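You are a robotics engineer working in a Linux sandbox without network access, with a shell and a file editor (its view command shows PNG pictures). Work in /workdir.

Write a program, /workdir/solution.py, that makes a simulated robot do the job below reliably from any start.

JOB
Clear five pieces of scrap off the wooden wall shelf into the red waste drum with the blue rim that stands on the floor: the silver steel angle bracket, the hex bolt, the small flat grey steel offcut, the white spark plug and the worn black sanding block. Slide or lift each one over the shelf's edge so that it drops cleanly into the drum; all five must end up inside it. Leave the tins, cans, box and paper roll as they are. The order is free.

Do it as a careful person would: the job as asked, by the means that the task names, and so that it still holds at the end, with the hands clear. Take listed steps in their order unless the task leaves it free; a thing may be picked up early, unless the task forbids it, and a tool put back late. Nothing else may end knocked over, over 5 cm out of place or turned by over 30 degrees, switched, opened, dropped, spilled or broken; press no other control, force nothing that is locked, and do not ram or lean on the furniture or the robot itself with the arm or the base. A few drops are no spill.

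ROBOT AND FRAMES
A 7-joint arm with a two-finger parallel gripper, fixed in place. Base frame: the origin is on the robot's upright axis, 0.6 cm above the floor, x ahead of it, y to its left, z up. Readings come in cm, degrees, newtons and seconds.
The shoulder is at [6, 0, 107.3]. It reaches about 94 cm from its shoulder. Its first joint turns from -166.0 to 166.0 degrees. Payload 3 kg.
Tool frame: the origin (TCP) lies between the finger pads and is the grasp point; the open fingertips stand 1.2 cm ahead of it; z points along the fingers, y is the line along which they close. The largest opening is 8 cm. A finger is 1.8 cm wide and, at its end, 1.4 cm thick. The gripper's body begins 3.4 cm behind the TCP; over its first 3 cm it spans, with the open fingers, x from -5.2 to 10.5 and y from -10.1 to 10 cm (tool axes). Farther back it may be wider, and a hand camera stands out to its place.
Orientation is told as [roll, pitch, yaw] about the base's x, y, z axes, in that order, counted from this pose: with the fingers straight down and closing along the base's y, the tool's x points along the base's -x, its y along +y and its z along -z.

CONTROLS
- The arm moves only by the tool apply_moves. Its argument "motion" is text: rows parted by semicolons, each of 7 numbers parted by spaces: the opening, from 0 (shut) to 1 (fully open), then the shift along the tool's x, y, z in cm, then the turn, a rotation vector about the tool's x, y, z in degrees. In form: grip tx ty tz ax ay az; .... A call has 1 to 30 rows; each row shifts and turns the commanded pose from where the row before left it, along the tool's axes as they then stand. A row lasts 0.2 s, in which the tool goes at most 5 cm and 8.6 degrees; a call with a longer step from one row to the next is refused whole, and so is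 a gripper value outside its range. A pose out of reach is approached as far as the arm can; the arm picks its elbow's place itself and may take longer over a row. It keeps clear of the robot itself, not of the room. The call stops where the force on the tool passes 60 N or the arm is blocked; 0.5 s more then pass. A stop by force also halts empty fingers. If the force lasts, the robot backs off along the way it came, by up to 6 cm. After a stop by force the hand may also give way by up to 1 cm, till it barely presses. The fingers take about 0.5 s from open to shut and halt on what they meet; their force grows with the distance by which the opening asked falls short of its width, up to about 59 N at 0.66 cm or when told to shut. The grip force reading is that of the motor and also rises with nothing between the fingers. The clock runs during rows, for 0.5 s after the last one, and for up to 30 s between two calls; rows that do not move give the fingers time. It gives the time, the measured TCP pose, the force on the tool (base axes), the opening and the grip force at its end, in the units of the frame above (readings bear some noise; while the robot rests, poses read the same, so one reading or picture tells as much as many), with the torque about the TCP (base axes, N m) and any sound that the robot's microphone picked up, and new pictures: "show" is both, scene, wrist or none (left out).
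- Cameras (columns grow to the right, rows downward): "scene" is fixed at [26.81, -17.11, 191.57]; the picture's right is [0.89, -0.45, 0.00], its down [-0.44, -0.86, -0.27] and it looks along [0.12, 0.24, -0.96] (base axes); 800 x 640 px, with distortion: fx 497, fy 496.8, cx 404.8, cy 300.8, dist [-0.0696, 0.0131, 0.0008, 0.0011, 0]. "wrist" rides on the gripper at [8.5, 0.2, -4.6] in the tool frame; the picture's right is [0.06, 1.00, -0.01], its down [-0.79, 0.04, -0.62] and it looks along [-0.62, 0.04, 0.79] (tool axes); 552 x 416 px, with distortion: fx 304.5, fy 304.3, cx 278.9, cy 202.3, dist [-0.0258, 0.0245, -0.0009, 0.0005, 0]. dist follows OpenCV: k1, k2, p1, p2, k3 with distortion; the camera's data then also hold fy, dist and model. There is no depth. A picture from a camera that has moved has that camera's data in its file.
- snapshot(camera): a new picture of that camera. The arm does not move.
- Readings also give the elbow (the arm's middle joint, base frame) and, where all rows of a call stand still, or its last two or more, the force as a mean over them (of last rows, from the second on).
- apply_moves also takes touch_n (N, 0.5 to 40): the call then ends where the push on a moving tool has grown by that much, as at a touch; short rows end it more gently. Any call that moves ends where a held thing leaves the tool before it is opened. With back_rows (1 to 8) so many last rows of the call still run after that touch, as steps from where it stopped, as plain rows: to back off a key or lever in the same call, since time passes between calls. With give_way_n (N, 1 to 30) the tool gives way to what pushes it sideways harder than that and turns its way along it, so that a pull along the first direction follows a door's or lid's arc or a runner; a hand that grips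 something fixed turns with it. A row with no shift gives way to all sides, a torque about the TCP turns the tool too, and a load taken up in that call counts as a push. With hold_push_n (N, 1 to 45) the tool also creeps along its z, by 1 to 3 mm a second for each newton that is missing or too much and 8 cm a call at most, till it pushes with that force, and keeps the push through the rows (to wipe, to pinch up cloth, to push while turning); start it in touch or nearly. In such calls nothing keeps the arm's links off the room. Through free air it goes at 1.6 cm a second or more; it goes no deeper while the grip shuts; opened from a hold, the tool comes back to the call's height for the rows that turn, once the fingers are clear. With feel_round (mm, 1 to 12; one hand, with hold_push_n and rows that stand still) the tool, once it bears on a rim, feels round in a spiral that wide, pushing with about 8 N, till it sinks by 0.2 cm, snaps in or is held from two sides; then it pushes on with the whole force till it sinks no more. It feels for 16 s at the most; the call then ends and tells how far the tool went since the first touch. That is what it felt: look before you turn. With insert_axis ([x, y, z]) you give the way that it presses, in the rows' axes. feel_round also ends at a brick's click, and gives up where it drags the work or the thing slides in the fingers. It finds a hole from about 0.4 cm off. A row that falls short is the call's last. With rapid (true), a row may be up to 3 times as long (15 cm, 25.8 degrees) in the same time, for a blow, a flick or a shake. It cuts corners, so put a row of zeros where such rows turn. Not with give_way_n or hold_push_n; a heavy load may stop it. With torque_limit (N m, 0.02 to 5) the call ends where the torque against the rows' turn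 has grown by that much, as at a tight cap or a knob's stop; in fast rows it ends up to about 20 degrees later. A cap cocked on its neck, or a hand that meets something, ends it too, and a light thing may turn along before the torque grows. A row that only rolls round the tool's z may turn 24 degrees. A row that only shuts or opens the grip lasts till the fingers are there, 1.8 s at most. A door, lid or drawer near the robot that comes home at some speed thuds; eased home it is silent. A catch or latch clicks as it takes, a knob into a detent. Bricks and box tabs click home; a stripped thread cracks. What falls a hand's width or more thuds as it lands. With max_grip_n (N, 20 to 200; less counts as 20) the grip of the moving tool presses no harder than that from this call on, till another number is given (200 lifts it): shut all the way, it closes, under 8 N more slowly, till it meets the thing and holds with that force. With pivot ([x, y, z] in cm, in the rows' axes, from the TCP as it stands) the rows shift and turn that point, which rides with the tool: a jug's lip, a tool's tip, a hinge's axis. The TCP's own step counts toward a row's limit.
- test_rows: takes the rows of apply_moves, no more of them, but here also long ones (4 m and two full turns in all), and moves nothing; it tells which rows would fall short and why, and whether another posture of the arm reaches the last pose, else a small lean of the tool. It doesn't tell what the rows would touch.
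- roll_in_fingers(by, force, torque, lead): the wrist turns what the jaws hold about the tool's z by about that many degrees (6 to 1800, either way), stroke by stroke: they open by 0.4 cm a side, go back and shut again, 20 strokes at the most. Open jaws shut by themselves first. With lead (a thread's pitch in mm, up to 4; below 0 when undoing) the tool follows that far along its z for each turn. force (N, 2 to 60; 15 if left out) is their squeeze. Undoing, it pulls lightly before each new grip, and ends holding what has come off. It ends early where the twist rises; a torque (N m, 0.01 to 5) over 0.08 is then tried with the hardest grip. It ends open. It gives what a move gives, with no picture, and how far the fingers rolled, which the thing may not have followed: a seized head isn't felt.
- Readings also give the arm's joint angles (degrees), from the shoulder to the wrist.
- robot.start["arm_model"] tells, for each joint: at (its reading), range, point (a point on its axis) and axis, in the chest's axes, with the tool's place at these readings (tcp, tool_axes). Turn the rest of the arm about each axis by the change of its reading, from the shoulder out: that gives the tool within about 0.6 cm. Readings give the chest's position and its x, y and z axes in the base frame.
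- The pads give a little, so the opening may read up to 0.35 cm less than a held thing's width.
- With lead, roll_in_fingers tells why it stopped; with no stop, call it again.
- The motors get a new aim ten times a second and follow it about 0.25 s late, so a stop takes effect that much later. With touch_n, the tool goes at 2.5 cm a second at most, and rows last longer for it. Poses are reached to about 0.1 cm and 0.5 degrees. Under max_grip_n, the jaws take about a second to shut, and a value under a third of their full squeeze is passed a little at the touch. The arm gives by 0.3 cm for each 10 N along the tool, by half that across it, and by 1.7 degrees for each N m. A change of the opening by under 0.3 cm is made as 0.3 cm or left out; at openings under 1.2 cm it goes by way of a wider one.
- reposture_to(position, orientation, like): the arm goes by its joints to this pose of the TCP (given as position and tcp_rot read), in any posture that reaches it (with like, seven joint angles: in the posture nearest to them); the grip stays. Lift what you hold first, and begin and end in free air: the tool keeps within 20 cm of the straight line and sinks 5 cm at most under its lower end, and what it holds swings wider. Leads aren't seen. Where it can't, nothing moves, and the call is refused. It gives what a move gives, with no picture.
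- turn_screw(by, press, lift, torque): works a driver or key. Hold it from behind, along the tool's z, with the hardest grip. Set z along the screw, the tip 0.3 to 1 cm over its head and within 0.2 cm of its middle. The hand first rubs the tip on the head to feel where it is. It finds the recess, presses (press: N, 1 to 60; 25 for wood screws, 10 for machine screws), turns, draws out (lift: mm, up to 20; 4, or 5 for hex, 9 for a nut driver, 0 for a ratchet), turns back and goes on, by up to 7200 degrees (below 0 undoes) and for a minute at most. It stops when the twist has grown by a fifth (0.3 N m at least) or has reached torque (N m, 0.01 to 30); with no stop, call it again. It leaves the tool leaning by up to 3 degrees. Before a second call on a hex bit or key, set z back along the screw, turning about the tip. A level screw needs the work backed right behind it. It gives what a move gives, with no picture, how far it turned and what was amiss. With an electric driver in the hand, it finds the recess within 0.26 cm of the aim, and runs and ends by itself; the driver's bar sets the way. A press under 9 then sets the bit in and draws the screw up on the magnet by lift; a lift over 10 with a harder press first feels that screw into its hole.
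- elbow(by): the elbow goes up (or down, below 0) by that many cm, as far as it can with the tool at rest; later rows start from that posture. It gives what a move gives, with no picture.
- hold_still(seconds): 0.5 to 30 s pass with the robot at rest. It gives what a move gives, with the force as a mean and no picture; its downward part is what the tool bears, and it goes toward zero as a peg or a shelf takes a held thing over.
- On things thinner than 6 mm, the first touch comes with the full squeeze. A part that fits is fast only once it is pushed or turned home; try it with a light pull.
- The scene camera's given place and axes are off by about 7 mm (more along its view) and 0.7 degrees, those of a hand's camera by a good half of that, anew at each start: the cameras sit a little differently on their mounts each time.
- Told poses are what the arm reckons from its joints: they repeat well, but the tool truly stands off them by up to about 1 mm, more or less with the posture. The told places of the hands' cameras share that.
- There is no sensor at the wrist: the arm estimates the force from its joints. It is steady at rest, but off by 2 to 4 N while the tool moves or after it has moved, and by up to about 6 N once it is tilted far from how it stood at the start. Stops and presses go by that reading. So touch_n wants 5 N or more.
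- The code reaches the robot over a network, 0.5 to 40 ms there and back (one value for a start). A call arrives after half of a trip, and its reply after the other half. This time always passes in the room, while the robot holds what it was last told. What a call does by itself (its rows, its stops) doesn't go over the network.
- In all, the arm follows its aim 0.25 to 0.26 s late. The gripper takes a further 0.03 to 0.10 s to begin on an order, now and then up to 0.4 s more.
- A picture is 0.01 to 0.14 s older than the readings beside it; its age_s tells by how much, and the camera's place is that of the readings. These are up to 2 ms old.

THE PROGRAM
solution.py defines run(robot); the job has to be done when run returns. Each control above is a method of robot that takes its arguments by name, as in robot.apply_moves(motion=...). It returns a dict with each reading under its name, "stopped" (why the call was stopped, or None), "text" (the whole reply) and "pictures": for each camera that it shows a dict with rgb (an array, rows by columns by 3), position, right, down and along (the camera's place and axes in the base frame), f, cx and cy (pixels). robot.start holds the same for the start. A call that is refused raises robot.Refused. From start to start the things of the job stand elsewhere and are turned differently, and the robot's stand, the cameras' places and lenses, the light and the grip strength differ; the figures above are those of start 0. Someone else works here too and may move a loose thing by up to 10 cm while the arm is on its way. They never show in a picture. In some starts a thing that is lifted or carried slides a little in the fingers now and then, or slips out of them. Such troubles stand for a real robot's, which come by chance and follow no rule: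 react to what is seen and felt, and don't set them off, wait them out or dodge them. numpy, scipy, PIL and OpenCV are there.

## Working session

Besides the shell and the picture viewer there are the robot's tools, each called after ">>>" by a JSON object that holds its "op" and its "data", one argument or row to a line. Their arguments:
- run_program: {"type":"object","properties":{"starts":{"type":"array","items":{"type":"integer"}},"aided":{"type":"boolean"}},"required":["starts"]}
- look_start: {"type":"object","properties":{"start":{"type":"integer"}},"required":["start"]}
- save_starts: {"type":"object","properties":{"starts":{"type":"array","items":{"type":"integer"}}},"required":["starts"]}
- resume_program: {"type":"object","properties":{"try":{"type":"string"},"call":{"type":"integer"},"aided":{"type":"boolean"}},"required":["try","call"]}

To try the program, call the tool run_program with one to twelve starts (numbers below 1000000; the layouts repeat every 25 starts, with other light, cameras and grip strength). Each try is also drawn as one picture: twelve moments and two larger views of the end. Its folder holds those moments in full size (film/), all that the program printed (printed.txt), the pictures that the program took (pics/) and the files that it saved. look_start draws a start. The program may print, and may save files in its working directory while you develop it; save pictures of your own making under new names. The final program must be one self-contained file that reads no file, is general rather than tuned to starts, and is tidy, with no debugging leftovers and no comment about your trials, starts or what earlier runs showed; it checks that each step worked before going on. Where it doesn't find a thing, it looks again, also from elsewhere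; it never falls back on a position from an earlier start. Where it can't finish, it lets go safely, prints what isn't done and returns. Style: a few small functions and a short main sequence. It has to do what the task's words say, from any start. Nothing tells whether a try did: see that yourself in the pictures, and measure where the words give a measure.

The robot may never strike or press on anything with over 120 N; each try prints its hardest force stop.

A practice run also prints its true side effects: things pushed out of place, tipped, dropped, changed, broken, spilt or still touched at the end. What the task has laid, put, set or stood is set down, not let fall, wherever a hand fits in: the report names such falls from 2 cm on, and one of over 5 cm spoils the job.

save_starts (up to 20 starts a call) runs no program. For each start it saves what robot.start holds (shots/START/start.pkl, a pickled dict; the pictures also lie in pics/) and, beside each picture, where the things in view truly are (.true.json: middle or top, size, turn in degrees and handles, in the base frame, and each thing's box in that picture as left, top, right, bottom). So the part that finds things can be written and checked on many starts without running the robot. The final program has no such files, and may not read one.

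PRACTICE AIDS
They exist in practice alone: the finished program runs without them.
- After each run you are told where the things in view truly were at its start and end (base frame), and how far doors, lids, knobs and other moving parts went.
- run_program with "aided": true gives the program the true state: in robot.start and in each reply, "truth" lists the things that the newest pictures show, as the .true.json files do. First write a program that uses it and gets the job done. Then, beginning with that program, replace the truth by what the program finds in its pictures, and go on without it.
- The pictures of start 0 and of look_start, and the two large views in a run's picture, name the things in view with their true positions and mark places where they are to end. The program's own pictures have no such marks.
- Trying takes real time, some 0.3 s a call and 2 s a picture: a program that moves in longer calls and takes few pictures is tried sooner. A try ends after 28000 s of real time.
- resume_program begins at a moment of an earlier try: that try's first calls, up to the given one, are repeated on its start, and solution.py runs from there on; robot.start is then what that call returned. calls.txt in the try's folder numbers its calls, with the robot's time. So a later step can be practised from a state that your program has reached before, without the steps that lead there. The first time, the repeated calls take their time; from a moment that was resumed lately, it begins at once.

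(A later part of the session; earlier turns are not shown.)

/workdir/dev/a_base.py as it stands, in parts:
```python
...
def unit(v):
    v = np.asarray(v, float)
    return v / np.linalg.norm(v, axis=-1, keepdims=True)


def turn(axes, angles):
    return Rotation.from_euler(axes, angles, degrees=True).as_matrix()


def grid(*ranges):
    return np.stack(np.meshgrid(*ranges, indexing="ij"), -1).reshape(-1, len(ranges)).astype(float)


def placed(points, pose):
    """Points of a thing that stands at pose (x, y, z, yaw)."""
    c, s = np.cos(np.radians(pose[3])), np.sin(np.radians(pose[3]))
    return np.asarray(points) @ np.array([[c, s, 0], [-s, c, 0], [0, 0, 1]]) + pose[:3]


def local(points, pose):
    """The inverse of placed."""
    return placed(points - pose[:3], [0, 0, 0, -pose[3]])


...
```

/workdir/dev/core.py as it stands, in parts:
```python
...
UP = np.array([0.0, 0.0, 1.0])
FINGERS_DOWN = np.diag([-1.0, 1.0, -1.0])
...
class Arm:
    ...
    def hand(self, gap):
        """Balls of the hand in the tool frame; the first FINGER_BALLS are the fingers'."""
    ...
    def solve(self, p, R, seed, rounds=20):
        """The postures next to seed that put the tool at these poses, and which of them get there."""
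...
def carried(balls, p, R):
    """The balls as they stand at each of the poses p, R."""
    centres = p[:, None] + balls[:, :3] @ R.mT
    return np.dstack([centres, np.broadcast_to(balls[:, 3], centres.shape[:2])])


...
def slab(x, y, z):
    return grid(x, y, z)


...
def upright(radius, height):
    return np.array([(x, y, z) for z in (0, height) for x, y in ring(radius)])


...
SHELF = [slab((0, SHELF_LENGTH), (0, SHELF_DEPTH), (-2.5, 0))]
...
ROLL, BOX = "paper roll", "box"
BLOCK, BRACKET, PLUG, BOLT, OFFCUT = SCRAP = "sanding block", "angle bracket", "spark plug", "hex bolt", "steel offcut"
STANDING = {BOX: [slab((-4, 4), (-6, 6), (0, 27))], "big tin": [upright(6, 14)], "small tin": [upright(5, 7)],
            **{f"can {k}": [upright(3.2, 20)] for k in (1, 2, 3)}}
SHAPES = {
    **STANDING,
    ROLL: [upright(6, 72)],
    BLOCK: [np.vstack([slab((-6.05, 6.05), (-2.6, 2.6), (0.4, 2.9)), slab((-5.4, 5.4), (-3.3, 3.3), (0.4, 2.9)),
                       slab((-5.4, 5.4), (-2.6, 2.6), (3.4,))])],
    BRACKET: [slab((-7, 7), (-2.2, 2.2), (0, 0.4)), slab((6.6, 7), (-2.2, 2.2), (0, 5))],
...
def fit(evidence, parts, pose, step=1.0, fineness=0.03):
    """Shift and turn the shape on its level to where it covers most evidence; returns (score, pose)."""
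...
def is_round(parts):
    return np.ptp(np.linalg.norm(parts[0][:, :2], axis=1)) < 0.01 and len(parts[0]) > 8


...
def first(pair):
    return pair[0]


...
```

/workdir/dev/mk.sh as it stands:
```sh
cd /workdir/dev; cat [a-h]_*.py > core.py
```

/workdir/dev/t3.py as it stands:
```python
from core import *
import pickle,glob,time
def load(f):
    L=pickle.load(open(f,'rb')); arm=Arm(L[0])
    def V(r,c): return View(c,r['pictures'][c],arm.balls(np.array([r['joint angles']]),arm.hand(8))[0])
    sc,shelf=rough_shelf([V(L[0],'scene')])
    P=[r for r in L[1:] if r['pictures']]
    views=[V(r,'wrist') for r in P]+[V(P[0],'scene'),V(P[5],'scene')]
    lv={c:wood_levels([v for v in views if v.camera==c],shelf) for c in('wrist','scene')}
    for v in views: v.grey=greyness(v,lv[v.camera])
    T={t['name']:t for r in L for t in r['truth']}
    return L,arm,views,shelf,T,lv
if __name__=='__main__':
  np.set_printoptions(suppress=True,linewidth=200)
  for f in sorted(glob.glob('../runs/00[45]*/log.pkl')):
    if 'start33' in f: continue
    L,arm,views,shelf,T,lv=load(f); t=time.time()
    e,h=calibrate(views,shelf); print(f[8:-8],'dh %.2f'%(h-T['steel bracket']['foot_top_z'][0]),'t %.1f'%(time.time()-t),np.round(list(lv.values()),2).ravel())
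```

```bash
cd /workdir/dev; cat > e_plan.py <<'EOF'
# ---------------------------------------------------------------- planning

FINGER_BALLS = 10
# Space to keep out of, in the shelf's frame: the wall, what hangs on it, what stands beside the shelf.
FIXTURES = [slab((-60, 200), (SHELF_DEPTH, 60), (-90, 120)), slab((-60, 200), (29, 60), (21, 120)),
            slab((-60, 200), (19, 60), (46, 120)), slab((97, 114), (21.5, 60), (26, 50)),
            slab((133, 200), (17, 60), (-90, 120)), slab((143, 200), (-80, 60), (-90, 120)),
            slab((-60, 35), (-80, 0), (-90, -6))]
# Where a piece may be held: x along it, height of the fingertips, turn of the jaws, width, cost.
HOLDS = {
    BLOCK: [(x, z, 0, 6.7, abs(x) / 3 + z / 3) for x in (0, -1.5, 1.5, -3, 3, -4.4, 4.4) for z in (0.6, 1.4)],
    BRACKET: [(x, 0, 0, 4.4, 0.3 + abs(x - 1.7) / 3) for x in (-5.8, -4.5, -3, -1, 1, 3)]
    + [(6.8, 2, 0, 4.4, 1.5), (6.8, 2.6, 90, 0.4, 0.5)],
    PLUG: [(1.05, 0.15, 0, 1.8, 0), (-1.2, 0, 0, 1.1, 0.6), (-2.5, 0, 0, 1.1, 1.2), (3.3, 0.15, 0, 1.2, 1)],
    BOLT: [(-0.3, 0.15, 0, 1.2, 0), (-1.3, 0, 0, 1.2, 0.8)],
    OFFCUT: [(x, 0, 0, 2.0, abs(x + 0.3)) for x in (-1.6, -0.3, 1)],
}
SKEWS = {BLOCK: (0, -7, 7), BRACKET: (0, -10, 10), PLUG: (0, -15, 15, -30, 30), BOLT: (0, -20, 20), OFFCUT: (0, -12, 12, -24, 24)}


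def solid(corners, pose, margin, rounded=False):
    """An upright box with rounded sides: (pose of its middle, half sizes, radius, distance to keep)."""
    half = np.ptp(corners, axis=0) / 2
    radius = half[0] * rounded
    return np.r_[placed(corners.min(0) + half, pose), pose[3]], half - [radius, radius, 0], radius, margin


def solids(room, names, margin):
    return [solid(part, room.things[name], margin + 0.5 * (name == ROLL), is_round(SHAPES[name]))
            for name in names if name in room.things for part in SHAPES[name]]


def furniture(room):
    """All that must not be touched at all."""
    result = solids(room, [*STANDING, ROLL], 0.7) + [solid(box, room.shelf, 0.7) for box in FIXTURES]
    if room.drum is not None:
        result.append(solid(upright(room.drum[3], room.drum[2]), [*room.drum[:2], 0, 0], 1, True))
    return result


def clearance(balls, obstacles):
    """For each set of balls, the least room to spare towards the obstacles; negative if they don't fit."""
    least = np.full(balls.shape[:-2], 99.0)
    for pose, half, radius, margin in obstacles:
        x, y, z = np.moveaxis(np.abs(local(balls[..., :3], pose)) - half, -1, 0)
        side = np.hypot(x.clip(0), y.clip(0)) + np.maximum(x, y).clip(max=0) - radius
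        apart = np.hypot(side.clip(0), z.clip(0)) + np.maximum(side, z).clip(max=0)
        least = np.minimum(least, (apart - balls[..., 3]).min(-1) - margin)
    return least


def tips_below(R, gap):
    """How far the lowest fingertip corner lies below the TCP."""
    return -(R[..., 2, :] @ slab((-0.9, 0.9), (-gap / 2 - 1.4, gap / 2 + 1.4), (1.2,)).T).min(-1)


def grasps(room, arm, name):
    pose, found = room.things[name], []
    for (x, z, across, width, cost), skew in itertools.product(HOLDS[name], SKEWS[name]):
        gap = min(8, (width + 1.8 * np.sin(np.radians(abs(skew)))) / np.cos(np.radians(skew)) + 1.6)
        flip, lean = grid((0, 180), np.arange(-70, 71, 10)).T
        R = turn("yz", np.c_[lean, pose[3] + across + skew + flip]) @ FINGERS_DOWN
        p = placed([x, 0, z], pose) + UP * tips_below(R, gap)[:, None] - 0.4 * R[:, :, 2] * [1, 1, 0]
        balls = carried(arm.hand(gap), p, R)
        spare = clearance(balls, furniture(room))
        fits = (spare > 0) & (clearance(balls, solids(room, set(SCRAP) - {name}, 0.3)) > 0)
        fits &= clearance(balls[:, FINGER_BALLS:], solids(room, [name], 0.2) + [solid(SHELF[0], room.shelf, 0.4)]) > 0
        costs = cost + abs(skew) / 15 + (lean / 35) ** 2 + 2 * np.exp(-spare.clip(0))
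        found += [(costs[k], p[k], R[k], gap, (x, z, across, skew, lean[k], spare[k])) for k in np.flatnonzero(fits)]
    return sorted(found, key=first)


EOF
sh mk.sh; cat > t11.py <<'EOF'
from t5 import *
np.set_printoptions(suppress=True,precision=1,linewidth=200)
for f in sorted(glob.glob('room_*.pkl')):
    arm,room,views,T=pickle.load(open(f,'rb')); o=[]
    al=dict(room.things)
    for n in SCRAP:
        room.things={k:v for k,v in al.items() if k==n or k not in SCRAP}
        G=grasps(room,arm,n)
        if not G: o.append(n+' NONE'); continue
        p=np.array([g[1] for g in G]); R=np.array([g[2] for g in G])
        az=np.degrees(np.arctan2(p[:,1],p[:,0]-6)); yaw=np.degrees(np.arctan2(-R[:,0,1],R[:,1,1]))
        seed=np.tile([0.,10,0,100,0,70,0],(len(p),1)); seed[:,0]=az; seed[:,6]=(az-yaw+225)%360-225
        q,ok=arm.solve(p,R,seed); ok&=clearance(arm.balls(q,arm.hand(8))[:,-6:],furniture(room))>0
        if not ok.any(): o.append(n+' NOIK %d'%len(G)); continue
        k=ok.argmax()
        if G[k][0]>1.2 or q[k,3]<45: o.append('%s c%.1f %s q4=%.0f n%d'%(n[-5:],G[k][0],np.array(G[k][4]),q[k,3],ok.sum()))
    print(f[5:-4],'; '.join(o))
EOF
time python3 t11.py
```

```text
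1 acket c5.3 [-5.8  0.   0.  10.  30.   0.6] q4=105 n3
10 acket c4.3 [ 6.8  2.   0.   0.  50.   1. ] q4=101 n5;  plug c1.2 [ 1.1  0.1  0.   0.  30.   1.4] q4=130 n34
11 block c1.4 [  0.    0.6   0.    0.  -10.    0.6] q4=113 n436
13 acket c1.7 [  6.8   2.6  90.    0.  -30.    1.5] q4=66 n12;  bolt c1.6 [-0.3  0.1  0.   0.  20.   0.5] q4=109 n26; steel offcut NONE
14 block c1.4 [ -1.5   0.6   0.    0.  -20.    1.6] q4=110 n161;  plug c1.5 [ -1.2   0.    0.    0.  -20.    1.2] q4=143 n79;  bolt c2.1 [ -0.3   0.1   0.  -20.   20.    1.4] q4=111 n16; steel offcut NONE
15 acket c5.7 [ 6.8  2.   0.  10.  50.   0.3] q4=92 n2; ffcut c2.5 [ -0.3   0.    0.  -24.  -20.    1.3] q4=97 n10
17 spark plug NONE
25 spark plug NONE
3 sanding block NONE; acket c2.7 [ -3.    0.    0.    0.  -20.    1.4] q4=90 n31;  plug c4.1 [ 3.3  0.1  0.  30.  30.   1.7] q4=128 n7; ffcut c2.2 [ -0.3   0.    0.   12.  -10.    0.4] q4=86 n15
37 block c2.4 [ 4.4  0.6  0.   0.  20.   1.5] q4=105 n45; ffcut c3.2 [ -0.3   0.    0.   24.  -30.    0.8] q4=154 n20
4  plug c1.9 [  1.1   0.1   0.   15.  -20.    1.2] q4=138 n17; ffcut c4.3 [-0.3  0.   0.  24.  40.   0.4] q4=139 n3
6 sanding block NONE; acket c1.8 [ -1.   0.   0.   0. -20.   2.] q4=115 n56
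7 block c1.3 [  0.    0.6   0.    0.  -20.    1. ] q4=118 n250; acket c2.2 [  6.8   2.6  90.    0.  -30.    0.8] q4=93 n124;  plug c3.3 [ -1.2   0.    0.  -30.    0.    1.1] q4=117 n9; ffcut c3.9 [ -1.6   0.    0.  -24.    0.    0.7] q4=87 n2
real	0m4.692s
user	0m4.447s
sys	0m0.372s
```

```bash
cd /workdir/dev; python3 - <<'EOF'
s=open('e_plan.py').read()
s=s[:s.index('def clearance')]
s=s.replace('''

def solid(''','''
# Where shut fingers may bear on a piece to slide it.
PRESSES = {
    BLOCK: grid((0, -2.5, 2.5, -4.6, 4.6), (0, -1.8, 1.8), (3.4,)),
    BRACKET: grid((-6, -4, -1, 2, 4.5), (0,), (0.4,)),
    PLUG: np.array([(1.05, 0, 1.6), (-1, 0, 1.25), (-2.5, 0, 1.15), (3.2, 0, 1.4)]),
    BOLT: np.array([(-0.8, 0, 1.4)]),
    OFFCUT: grid((-1.6, -0.3, 1), (0,), (0.3,)),
}


def solid(''',1)
s+='''def clearance(balls, obstacles):
    """For each set of balls, the least room to spare towards the obstacles (up to 8 cm); negative if they don't fit."""
    least = np.full(balls.shape[:-2], 8.0)
    flat = balls.reshape(-1, 4)
    bounds = slab(*np.c_[flat.min(0), flat.max(0)][:3])
    for pose, half, radius, margin in obstacles:
        corners = local(bounds, pose)
        if (np.maximum(corners.min(0), -corners.max(0)) - half).max() > radius + 12:
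            continue
        x, y, z = np.moveaxis(np.abs(local(flat[:, :3], pose)) - half, -1, 0)
        side = np.hypot(x.clip(0), y.clip(0)) + np.maximum(x, y).clip(max=0) - radius
        apart = np.hypot(side.clip(0), z.clip(0)) + np.maximum(side, z).clip(max=0)
        least = np.minimum(least, (apart - flat[:, 3]).reshape(balls.shape[:-1]).min(-1) - margin)
    return least


def piece_balls(name, pose):
    """The piece as small balls along its edges."""
    points = np.vstack([a + share * (b - a) for part in SHAPES[name] for a, b in itertools.combinations(part, 2)
                        for share in np.linspace(0, 1, 9)])
    points = points[np.unique(np.round(points / 1.5), axis=0, return_index=True)[1]]
    return np.c_[placed(points, pose), np.full(len(points), 0.2)]


# A hand pose is (x, y, z, two tilt angles, spin about the upright), so that paths are straight lines in it.

def frames(poses):
    tilt = Rotation.from_rotvec(np.c_[poses[:, 3:5], np.zeros(len(poses))], degrees=True).as_matrix()
    return poses[:, :3], tilt @ turn("z", poses[:, 5:]) @ FINGERS_DOWN


def hand_poses(p, R, last_joint=-45):
    """The inverse of frames, with the spin wound so that the last joint comes to lie about the given angle."""
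    axis = np.cross(-UP, R[:, :, 2])
    tilt = axis * np.degrees(np.arccos(np.clip(-R[:, 2, 2:], -1, 1))) / (np.linalg.norm(axis, axis=1, keepdims=True) + 1e-9)
    spun = Rotation.from_rotvec(-tilt, degrees=True).as_matrix() @ R @ FINGERS_DOWN
    usual = np.degrees(np.arctan2(p[:, 1], p[:, 0])) - last_joint
    return np.c_[p, tilt[:, :2], (np.degrees(np.arctan2(spun[:, 1, 0], spun[:, 0, 0])) - usual + 180) % 360 - 180 + usual]


def shifted(pose, shift):
    return pose + np.r_[shift, 0, 0, 0]


def dense(waypoints, step):
    """Poses along the waypoints, at most step cm and 2 * step degrees apart."""
    legs = [np.array(waypoints[:1])]
    for a, b in zip(waypoints, waypoints[1:]):
        count = np.ceil(max(np.linalg.norm((b - a)[:3]), np.linalg.norm((b - a)[3:]) / 2) / step - 1e-6)
        legs.append(np.linspace(a, b, int(count) + 1)[1:])
    return np.vstack(legs)


def lowest_tip(R, gap):
    """The point of the fingertips that touches a level top first, from the TCP."""
    corners = slab((-0.9, 0.9), (-gap / 2 - 1.4, gap / 2 + 1.4), (1.2,)) @ R.mT
    lowest = corners[..., 2:] < corners[..., 2:].min(1, keepdims=True) + 0.03
    return (corners * lowest).sum(1) / lowest.sum(1)


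def room_for_hand(room, name, balls):
    """Room to spare for the hand at work on the named piece; negative where it would touch something else."""
    spare = clearance(balls, furniture(room))
    fits = clearance(balls, solids(room, set(SCRAP) - {name}, 0.3)) > 0
    fits &= clearance(balls[:, FINGER_BALLS:], solids(room, [name], 0.2) + [solid(SHELF[0], room.shelf, 0.4)]) > 0
    return np.where(fits, spare, -1)


def tightness(spare):
    return np.where(spare > 0, 3 * np.exp(-spare.clip(0)), np.inf)


def grasps(room, arm, name):
    """The ways to take the piece where it lies, best first."""
    pose, found = room.things[name], []
    for (across, width), holds in itertools.groupby(HOLDS[name], lambda hold: hold[2:4]):
        holds = np.array(list(holds))
        for skew in SKEWS[name]:
            gap = min(8, (width + 1.8 * np.sin(np.radians(abs(skew)))) / np.cos(np.radians(skew)) + 1.6)
            index, flip, lean = grid(range(len(holds)), (0, 180), np.arange(-60, 61, 10)).T
            x, z, _, _, cost = holds[index.astype(int)].T
            R = turn("yz", np.c_[lean, pose[3] + across + skew + flip]) @ FINGERS_DOWN
            p = placed(np.c_[x, 0 * x, z], pose) - lowest_tip(R, gap) * [0.5, 0.5, 1]
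            cost = cost + abs(skew) / 15 + (lean / 35) ** 2 + tightness(room_for_hand(room, name, carried(arm.hand(gap), p, R)))
            found += [Action(c, name, at, gap, width, None) for c, at in zip(cost, hand_poses(p, R)) if c < np.inf]
    return sorted(found, key=first)


def better_places(room, arm, name):
    """Straight shifts that bring the piece to where it is easier to take, as (cost, shift), best first."""
    pose, found = room.things[name], []
    others = solids(room, set(room.things) - {name}, 0.5) + [solid(FIXTURES[0], room.shelf, 0)]
    piece = piece_balls(name, pose)
    for heading, length in grid(np.arange(-190, 11, 20), (4, 7, 11, 16)):
        shift = placed([length, 0, 0], [0, 0, 0, room.shelf[3] + heading])
        spare = clearance(piece + np.linspace(0, 1, 12)[:, None, None] * np.r_[shift, 0], others)
        u, v, _ = local(pose[:3] + shift, room.shelf)
        if spare.min() >= min(0, spare[0] - 0.05) and 4 < u < SHELF_LENGTH - 4 and v > 3 + np.ptp(np.vstack(SHAPES[name])[:, 0]) / 5:
            room.things[name] = pose + np.r_[shift, 0]
            ease = min([action.cost for action in grasps(room, arm, name)] + [12 - spare[-1] / 2])
            room.things[name] = pose
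            found.append((ease + length / 12 + np.exp(-spare[1:]).mean() + np.exp(-spare[-1] / 3), shift))
    return sorted(found, key=first)


def slides(room, arm, name):
    """The ways to draw the piece out under the shut fingers, best first."""
    pose = room.things[name]
    index, lean, side, spin = grid(range(len(PRESSES[name])), np.arange(-48, 49, 12), (0, -9, 9, -18, 18), np.arange(0, 360, 15)).T
    R, spots = turn("xyz", np.c_[side, lean, spin]) @ FINGERS_DOWN, placed(PRESSES[name][index.astype(int)], pose)
    p = spots - lowest_tip(R, 0)
    balls = carried(arm.hand(0), p, R)
    spare = room_for_hand(room, name, balls)
    cost = SLIDE_COST + (lean / 40) ** 2 + np.abs(side) / (20 if name in (BLOCK, BRACKET) else 10)
    best = np.argsort(cost + tightness(spare))[:400]
    found = []
    for ease, shift in better_places(room, arm, name)[:6]:
        along = [clearance(balls[best] + np.r_[shift * share, 0], furniture(room) + solids(room, set(SCRAP) - {name}, 0.3))
                 for share in np.linspace(0.1, 1, 10)]
        aside = np.abs(np.cross(spots[best] - pose[:3], unit(shift))[:, 2])
        total = cost[best] + ease + aside / 4 + tightness(np.min([spare[best], *along], axis=0))
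        found += [Action(c, name, at, 0, None, shift) for c, at in zip(total, hand_poses(p[best], R[best])) if c < np.inf]
    return sorted(found, key=first)


def way_cost(waypoints, balls, obstacles):
    """Length plus tightness of a way; a way may begin too close to something if it gets no closer."""
    poses = dense(waypoints, 1.5)
    spare = clearance(carried(balls, *frames(poses)), obstacles)
    return 1.5 * len(poses) + 4 * tightness((spare - min(0, spare[0] - 0.1)) / 1.5).sum()


def exits(room, pose, balls, obstacles):
    """Ways from this pose out into the open before the shelf, as (cost, waypoints), best first."""
    depth = local(pose[:3], room.shelf)[1]
    ways = [[pose], [pose, shifted(pose, UP * 8)]]
    for rise, aside, higher in grid((0, 6, 14), (0, -10, 10), (0, 12)):
        out = placed([aside, min(0, -16 - depth), rise + higher], [0, 0, 0, room.shelf[3]])
        ways.append([pose, shifted(pose, UP * rise), shifted(pose, out)])
    if pose[2] < room.shelf[2]:
        ways = [[pose, shifted(pose, UP * (room.shelf[2] + above - pose[2]))] for above in (8, 20)]
    ways = [(way_cost(way, balls, obstacles), way) for way in ways]
    return sorted((way for way in ways if way[0] < np.inf), key=first)


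def posture_after(room, arm, q, waypoints):
    """The posture in which the arm ends this way, or None if it can't follow it with the forearm clear."""
    postures = [np.array(q, float)]
    for p, R in zip(*frames(dense(waypoints, 4))):
        q, there = arm.solve(p[None], R[None], postures[-1], 8)
        if not there[0]:
            return None
        postures.append(q[0])
    forearm = arm.balls(np.array(postures), np.zeros((0, 4)))
    spare = clearance(forearm, furniture(room) + [solid(SHELF[0], room.shelf, 1)])
    return postures[-1] if spare.min() >= min(0, spare[0] - 0.3) else None


def route(room, arm, q, start, ending, balls):
    """Waypoints from start to the first pose of ending, from where the arm can also follow the rest of it."""
    obstacles = furniture(room) + solids(room, SCRAP, 0.5) + [solid(SHELF[0], room.shelf, 1)]
    outs, ins = (exits(room, pose, balls, obstacles)[:9] for pose in (start, ending[0]))
    ways = [(a + b + way_cost([out[-1], back[-1]], balls, obstacles), out + back[::-1]) for a, out in outs for b, back in ins]
    for cost, way in sorted(ways, key=first)[:4]:
        if cost < np.inf and posture_after(room, arm, q, way + ending[1:]) is not None:
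            return way
    return None


def hover_over(room, pose, balls):
    """A pose a little off this one, from which the hand comes in on a straight line."""
    back, front = -frames(pose[None])[1][0, :, 2], placed([0, -1, 0], [0, 0, 0, room.shelf[3]])
    ways = [unit(way) for way in (back, UP, back + UP, back + front / 2, UP + front / 2, UP + front, UP + 2 * front)]
    hovers = [shifted(pose, way * min(8, 5 / way[2])) for way in ways]
    cost, hover = min(((way_cost([pose, hover], balls, furniture(room)), hover) for hover in hovers), key=first)
    return hover if cost < np.inf else None


def within_reach(room, arm, poses):
    bearing = np.degrees(np.arctan2(poses[:, 1], poses[:, 0]))
    seed = np.tile([0.0, 0, 0, 110, 0, 70, 0], (len(poses), 1))
    seed[:, 0], seed[:, 6] = bearing, bearing - poses[:, 5]
    q, there = arm.solve(*frames(poses), seed)
    return there & (q[:, 3] > 40) & (clearance(arm.balls(q, np.zeros((0, 4))), furniture(room)) > 0)


'''
s=s.replace('FINGER_BALLS = 10\n','FINGER_BALLS = 10\nSLIDE_COST = 1.5\nAction = collections.namedtuple("Action", "cost name pose gap width shift")\n')
open('e_plan.py','w').write(s)
s=open('a_base.py').read()
open('a_base.py','w').write('import collections\n'+s)
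EOF
sh mk.sh; cat > t11.py <<'EOF'
from t5 import *
np.set_printoptions(suppress=True,precision=1,linewidth=200)
for f in sorted(glob.glob('room_*.pkl')):
    arm,room,views,T=pickle.load(open(f,'rb')); o=[]
    al=dict(room.things)
    for n in SCRAP:
        room.things={k:v for k,v in al.items() if k==n or k not in SCRAP}
        G=grasps(room,arm,n)
        if G and G[0].cost<3: continue
        t=time.time(); S=slides(room,arm,n); t=time.time()-t
        if not S: print(f,n,'NO SLIDE',G and G[0].cost); continue
        ok=within_reach(room,arm,np.array([a.pose for a in S[:300]])); a=S[ok.argmax()]
        z=np.array([0,0,0,room.shelf[3]])
        print(f[5:-4],n,'grasp',G and round(G[0].cost,1),'slide %.1f'%a.cost,'at',local(a.pose[:3],room.things[n]),'tilt',local(np.r_[a.pose[3:5],0],z)[:2],'spin %.0f'%(a.pose[5]-z[3]-90),'shift',local(a.shift,z)[:2],'spare',room_for_hand(room,n,carried(arm.hand(0),*frames(a.pose[None]))),len(S),'t%.1f'%t)
EOF
time python3 t11.py
```

```text
1 angle bracket grasp 6.3 slide 4.0 at [-5.6  0.5  1.8] tilt [11.7  2.5] spin 12 shift [-10.3 -12.3] spare [2.5] 2051 t1.6
room_10.pkl angle bracket NO SLIDE 4.859756854068889
room_13.pkl steel offcut NO SLIDE []
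14 steel offcut grasp [] slide 7.3 at [-1.2 -0.9  1.9] tilt [42.2 24.2] spin -158 shift [  3.8 -10.3] spare [0.3] 44 t1.3
15 steel offcut grasp 3.0 slide 2.8 at [-1.2 -0.4  1.7] tilt [11.7  2.5] spin 12 shift [ 2.4 -6.6] spare [2.5] 1781 t1.3
17 spark plug grasp [] slide 7.9 at [ 3.8 -1.   3.1] tilt [43.5 25.6] spin 195 shift [ 2.4 -6.6] spare [1.1] 18 t1.2
25 spark plug grasp [] slide 4.9 at [ 3.  -0.2  2.9] tilt [14.3 19.3] spin 53 shift [ 9.5 -5.5] spare [0.9] 281 t1.5
3 sanding block grasp 4.2 slide 5.2 at [ 4.4 -1.5  4.9] tilt [ 16.3 -17.7] spin 133 shift [-4.5 -5.4] spare [1.3] 1050 t2.0
3 spark plug grasp 4.5 slide 4.5 at [ 3.2 -0.   2.9] tilt [26.5 24.4] spin -137 shift [ 9.5 -5.5] spare [1.8] 354 t1.5
37 steel offcut grasp 4.0 slide 5.0 at [ 1.  -0.   1.8] tilt [36.  -0.2] spin -0 shift [15.8  2.8] spare [2.4] 1090 t0.8
4 steel offcut grasp 5.4 slide 3.2 at [-0.1  0.3  1.8] tilt [24.  -0.1] spin -0 shift [ 0. -7.] spare [2.] 1163 t1.4
6 sanding block grasp [] slide 6.3 at [3.6 1.  5. ] tilt [25.2 -4.1] spin -29 shift [  3.8 -10.3] spare [1.] 896 t1.6
7 spark plug grasp 3.6 slide 3.8 at [3.2 0.  2.6] tilt [0. 0.] spin 113 shift [ 6.1 -3.5] spare [1.5] 901 t1.6
7 steel offcut grasp 3.0 slide 3.3 at [-1.5  0.3  1.8] tilt [23.7  3.5] spin 8 shift [ 4.5 -5.4] spare [2.1] 1329 t1.3
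real	0m21.927s
user	0m25.760s
sys	0m0.483s
```

```bash
cd /workdir; ls; ls dev; cat dev/mk.sh; cat dev/a_base.py dev/b_arm.py
```

```text
dev
pics
runs
shots
solution.py
start0
a_base.py
b_arm.py
c_view.py
core.py
d_things.py
e_plan.py
hand.py
mk.sh
room_1.pkl
room_10.pkl
room_11.pkl
room_13.pkl
room_14.pkl
room_15.pkl
room_17.pkl
room_25.pkl
room_3.pkl
room_37.pkl
room_4.pkl
room_6.pkl
room_7.pkl
shelf0.py
t1.py
t10.py
t11.py
t2.py
t3.py
t4.py
t5.py
t6.py
t7.py
t8.py
t9.py
u.py
x_survey.py
cd /workdir/dev; cat [a-h]_*.py > core.py
import collections
import itertools

import cv2
import numpy as np
from scipy.optimize import least_squares, minimize
from scipy.spatial.transform import Rotation

UP = np.array([0.0, 0.0, 1.0])
FINGERS_DOWN = np.diag([-1.0, 1.0, -1.0])
SHELF_LENGTH, SHELF_DEPTH, SHELF_NOMINAL_HEIGHT = 131.5, 33.5, 92.0
COLLAR = 12.0


def unit(v):
    v = np.asarray(v, float)
    return v / np.linalg.norm(v, axis=-1, keepdims=True)


def turn(axes, angles):
    return Rotation.from_euler(axes, angles, degrees=True).as_matrix()


def grid(*ranges):
    return np.stack(np.meshgrid(*ranges, indexing="ij"), -1).reshape(-1, len(ranges)).astype(float)


def placed(points, pose):
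    """Points of a thing that stands at pose (x, y, z, yaw)."""
    c, s = np.cos(np.radians(pose[3])), np.sin(np.radians(pose[3]))
    return np.asarray(points) @ np.array([[c, s, 0], [-s, c, 0], [0, 0, 1]]) + pose[:3]


def local(points, pose):
    """The inverse of placed."""
    return placed(points - pose[:3], [0, 0, 0, -pose[3]])


SPHERE = unit([p for p in grid(*[(-1, 0, 1)] * 3) if p.any()])


def climb(score, x, steps, fineness):
    """The nearest maximum of score, to within fineness times the first steps; returns (score, place)."""
    x, moves = np.array(x, float), np.diag(steps)[np.array(steps) != 0]
    simplex = np.vstack([np.zeros(len(moves)), np.eye(len(moves))])
    found = minimize(lambda k: -score(x + k @ moves), simplex[0], method="Nelder-Mead",
                     options={"initial_simplex": simplex, "xatol": fineness, "fatol": np.inf, "maxfev": 300})
    return -found.fun, x + found.x @ moves


# ---------------------------------------------------------------- the arm

class Arm:
    """Kinematics of the arm, and its shape as balls (x, y, z, radius). Methods take many postures at once."""

    def __init__(self, start):
        model = start["arm_model"]
        chest, axes = np.array(start["chest position"]), np.array(start["chest axes"])
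        self.at, self.range = np.array(model["at"]), np.array(model["range"])
        self.points = chest + np.array(model["point"]) @ axes
        self.axes = unit(np.array(model["axis"]) @ axes)
        self.tcp = chest + np.array(model["tcp"]) @ axes
        self.tool_axes = Rotation.from_matrix((np.array(model["tool_axes"]) @ axes).T).as_matrix()
        camera, (p, R) = start["pictures"]["wrist"], pose_of(start)
        self.lens = (camera["position"] - p) @ R
        self.lens_axes = np.array([camera["right"], camera["down"], camera["along"]]) @ R
        wrist, along, side = self.points[4], self.axes[4], self.axes[5]
        self.forearm = np.array([[*(wrist - back * along + out * side), radius] for back, out, radius in
                                 [(0, 0, 6), (0, 7, 7), (8, 8, 6.5), (16, 6, 7), (24, 1, 7.5), (32, 0, 8)]])

    def hand(self, gap):
        """Balls of the hand in the tool frame; the first FINGER_BALLS are the fingers'."""
        finger = [(0.35, 0.7, 0.6, 0.7), (-0.35, 0.7, 0.6, 0.7), (0, 0.8, -0.3, 1), (0, 1.3, -1.5, 1.15), (0, 1.7, -2.7, 1.2)]
        balls = [(x, side * (gap / 2 + y), z, r) for side in (1, -1) for x, y, z, r in finger]
        balls += [(0, y, -5.4, 2.25) for y in np.linspace(-8, 8, 9)]
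        balls += [(0, y, z, 3.3 - abs(y) / 10) for y in np.linspace(-7.6, 7.6, 7) for z in (-8, -10.4)]
        balls += [(x, y, z, 1.1) for x in (-1.1, 1.1) for y in (-9.2, 9.2) for z in (-4.4, -6.4, -8.4, -10.4)]
        balls += [(-3.6, 0, z, 2.4) for z in (-6, -7.6)] + [(x, -6.5, -13, 3) for x in (-2.2, 2.2)]
        balls += [(0, 0, z, 5) for z in (-14, -18, -22, -25.5)]
        camera = self.lens - 1.5 * self.lens_axes[2]
        balls += [(*camera, 2.6)] + [(*(camera + share * ([3, 0, -10] - camera)), 1.2) for share in (0.45, 0.7)]
        return np.array(balls)

    def links(self, q):
        """Rotation and shift of each link from where it stood at the start."""
        R, t, motions = np.eye(3)[None], np.zeros((1, 3)), []
        for angle, axis, point in zip(np.radians(q - self.at).T, self.axes, self.points):
            pivot = t + R @ point
            R = R @ Rotation.from_rotvec(angle[:, None] * axis).as_matrix()
            t = pivot - R @ point
            motions.append((R, t))
        return motions

    def tool(self, q):
        R, t = self.links(q)[-1]
        return t + R @ self.tcp, R @ self.tool_axes

    def balls(self, q, hand):
        R, t = self.links(q)[4]
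        return np.hstack([carried(hand, *self.tool(q)), carried(self.forearm, t, R)])

    def solve(self, p, R, seed, rounds=20):
        """The postures next to seed that put the tool at these poses, and which of them get there."""
        q = np.array(np.broadcast_to(seed, (len(p), 7)), float)
        for left in range(rounds, -1, -1):
            motions = self.links(q)
            last, shift = motions[-1]
            at = shift + last @ self.tcp
            twist = Rotation.from_matrix(R @ (last @ self.tool_axes).mT).as_rotvec()
            miss = np.hstack([p - at, 30 * twist])
            there = np.linalg.norm(miss, axis=1) < 0.05
            if there.all() or not left:
                return q, there
            J = np.stack([np.hstack([np.cross(M @ axis, at - t - M @ point), 30 * M @ axis])
                          for (M, t), axis, point in zip(motions, self.axes, self.points)], -1)
            step = (J.mT @ np.linalg.solve(J @ J.mT + np.eye(6), miss[..., None]))[..., 0]
            step /= np.maximum(1, np.abs(step).max(1, keepdims=True) / 0.5)
            q = np.clip(q + np.degrees(step), self.range[:, 0] + 8, self.range[:, 1] - 8)


def pose_of(reading):
    return np.array(reading["position"], float), turn("xyz", reading["tcp_rot"]) @ FINGERS_DOWN


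def carried(balls, p, R):
    """The balls as they stand at each of the poses p, R."""
    centres = p[:, None] + balls[:, :3] @ R.mT
    return np.dstack([centres, np.broadcast_to(balls[:, 3], centres.shape[:2])])
```

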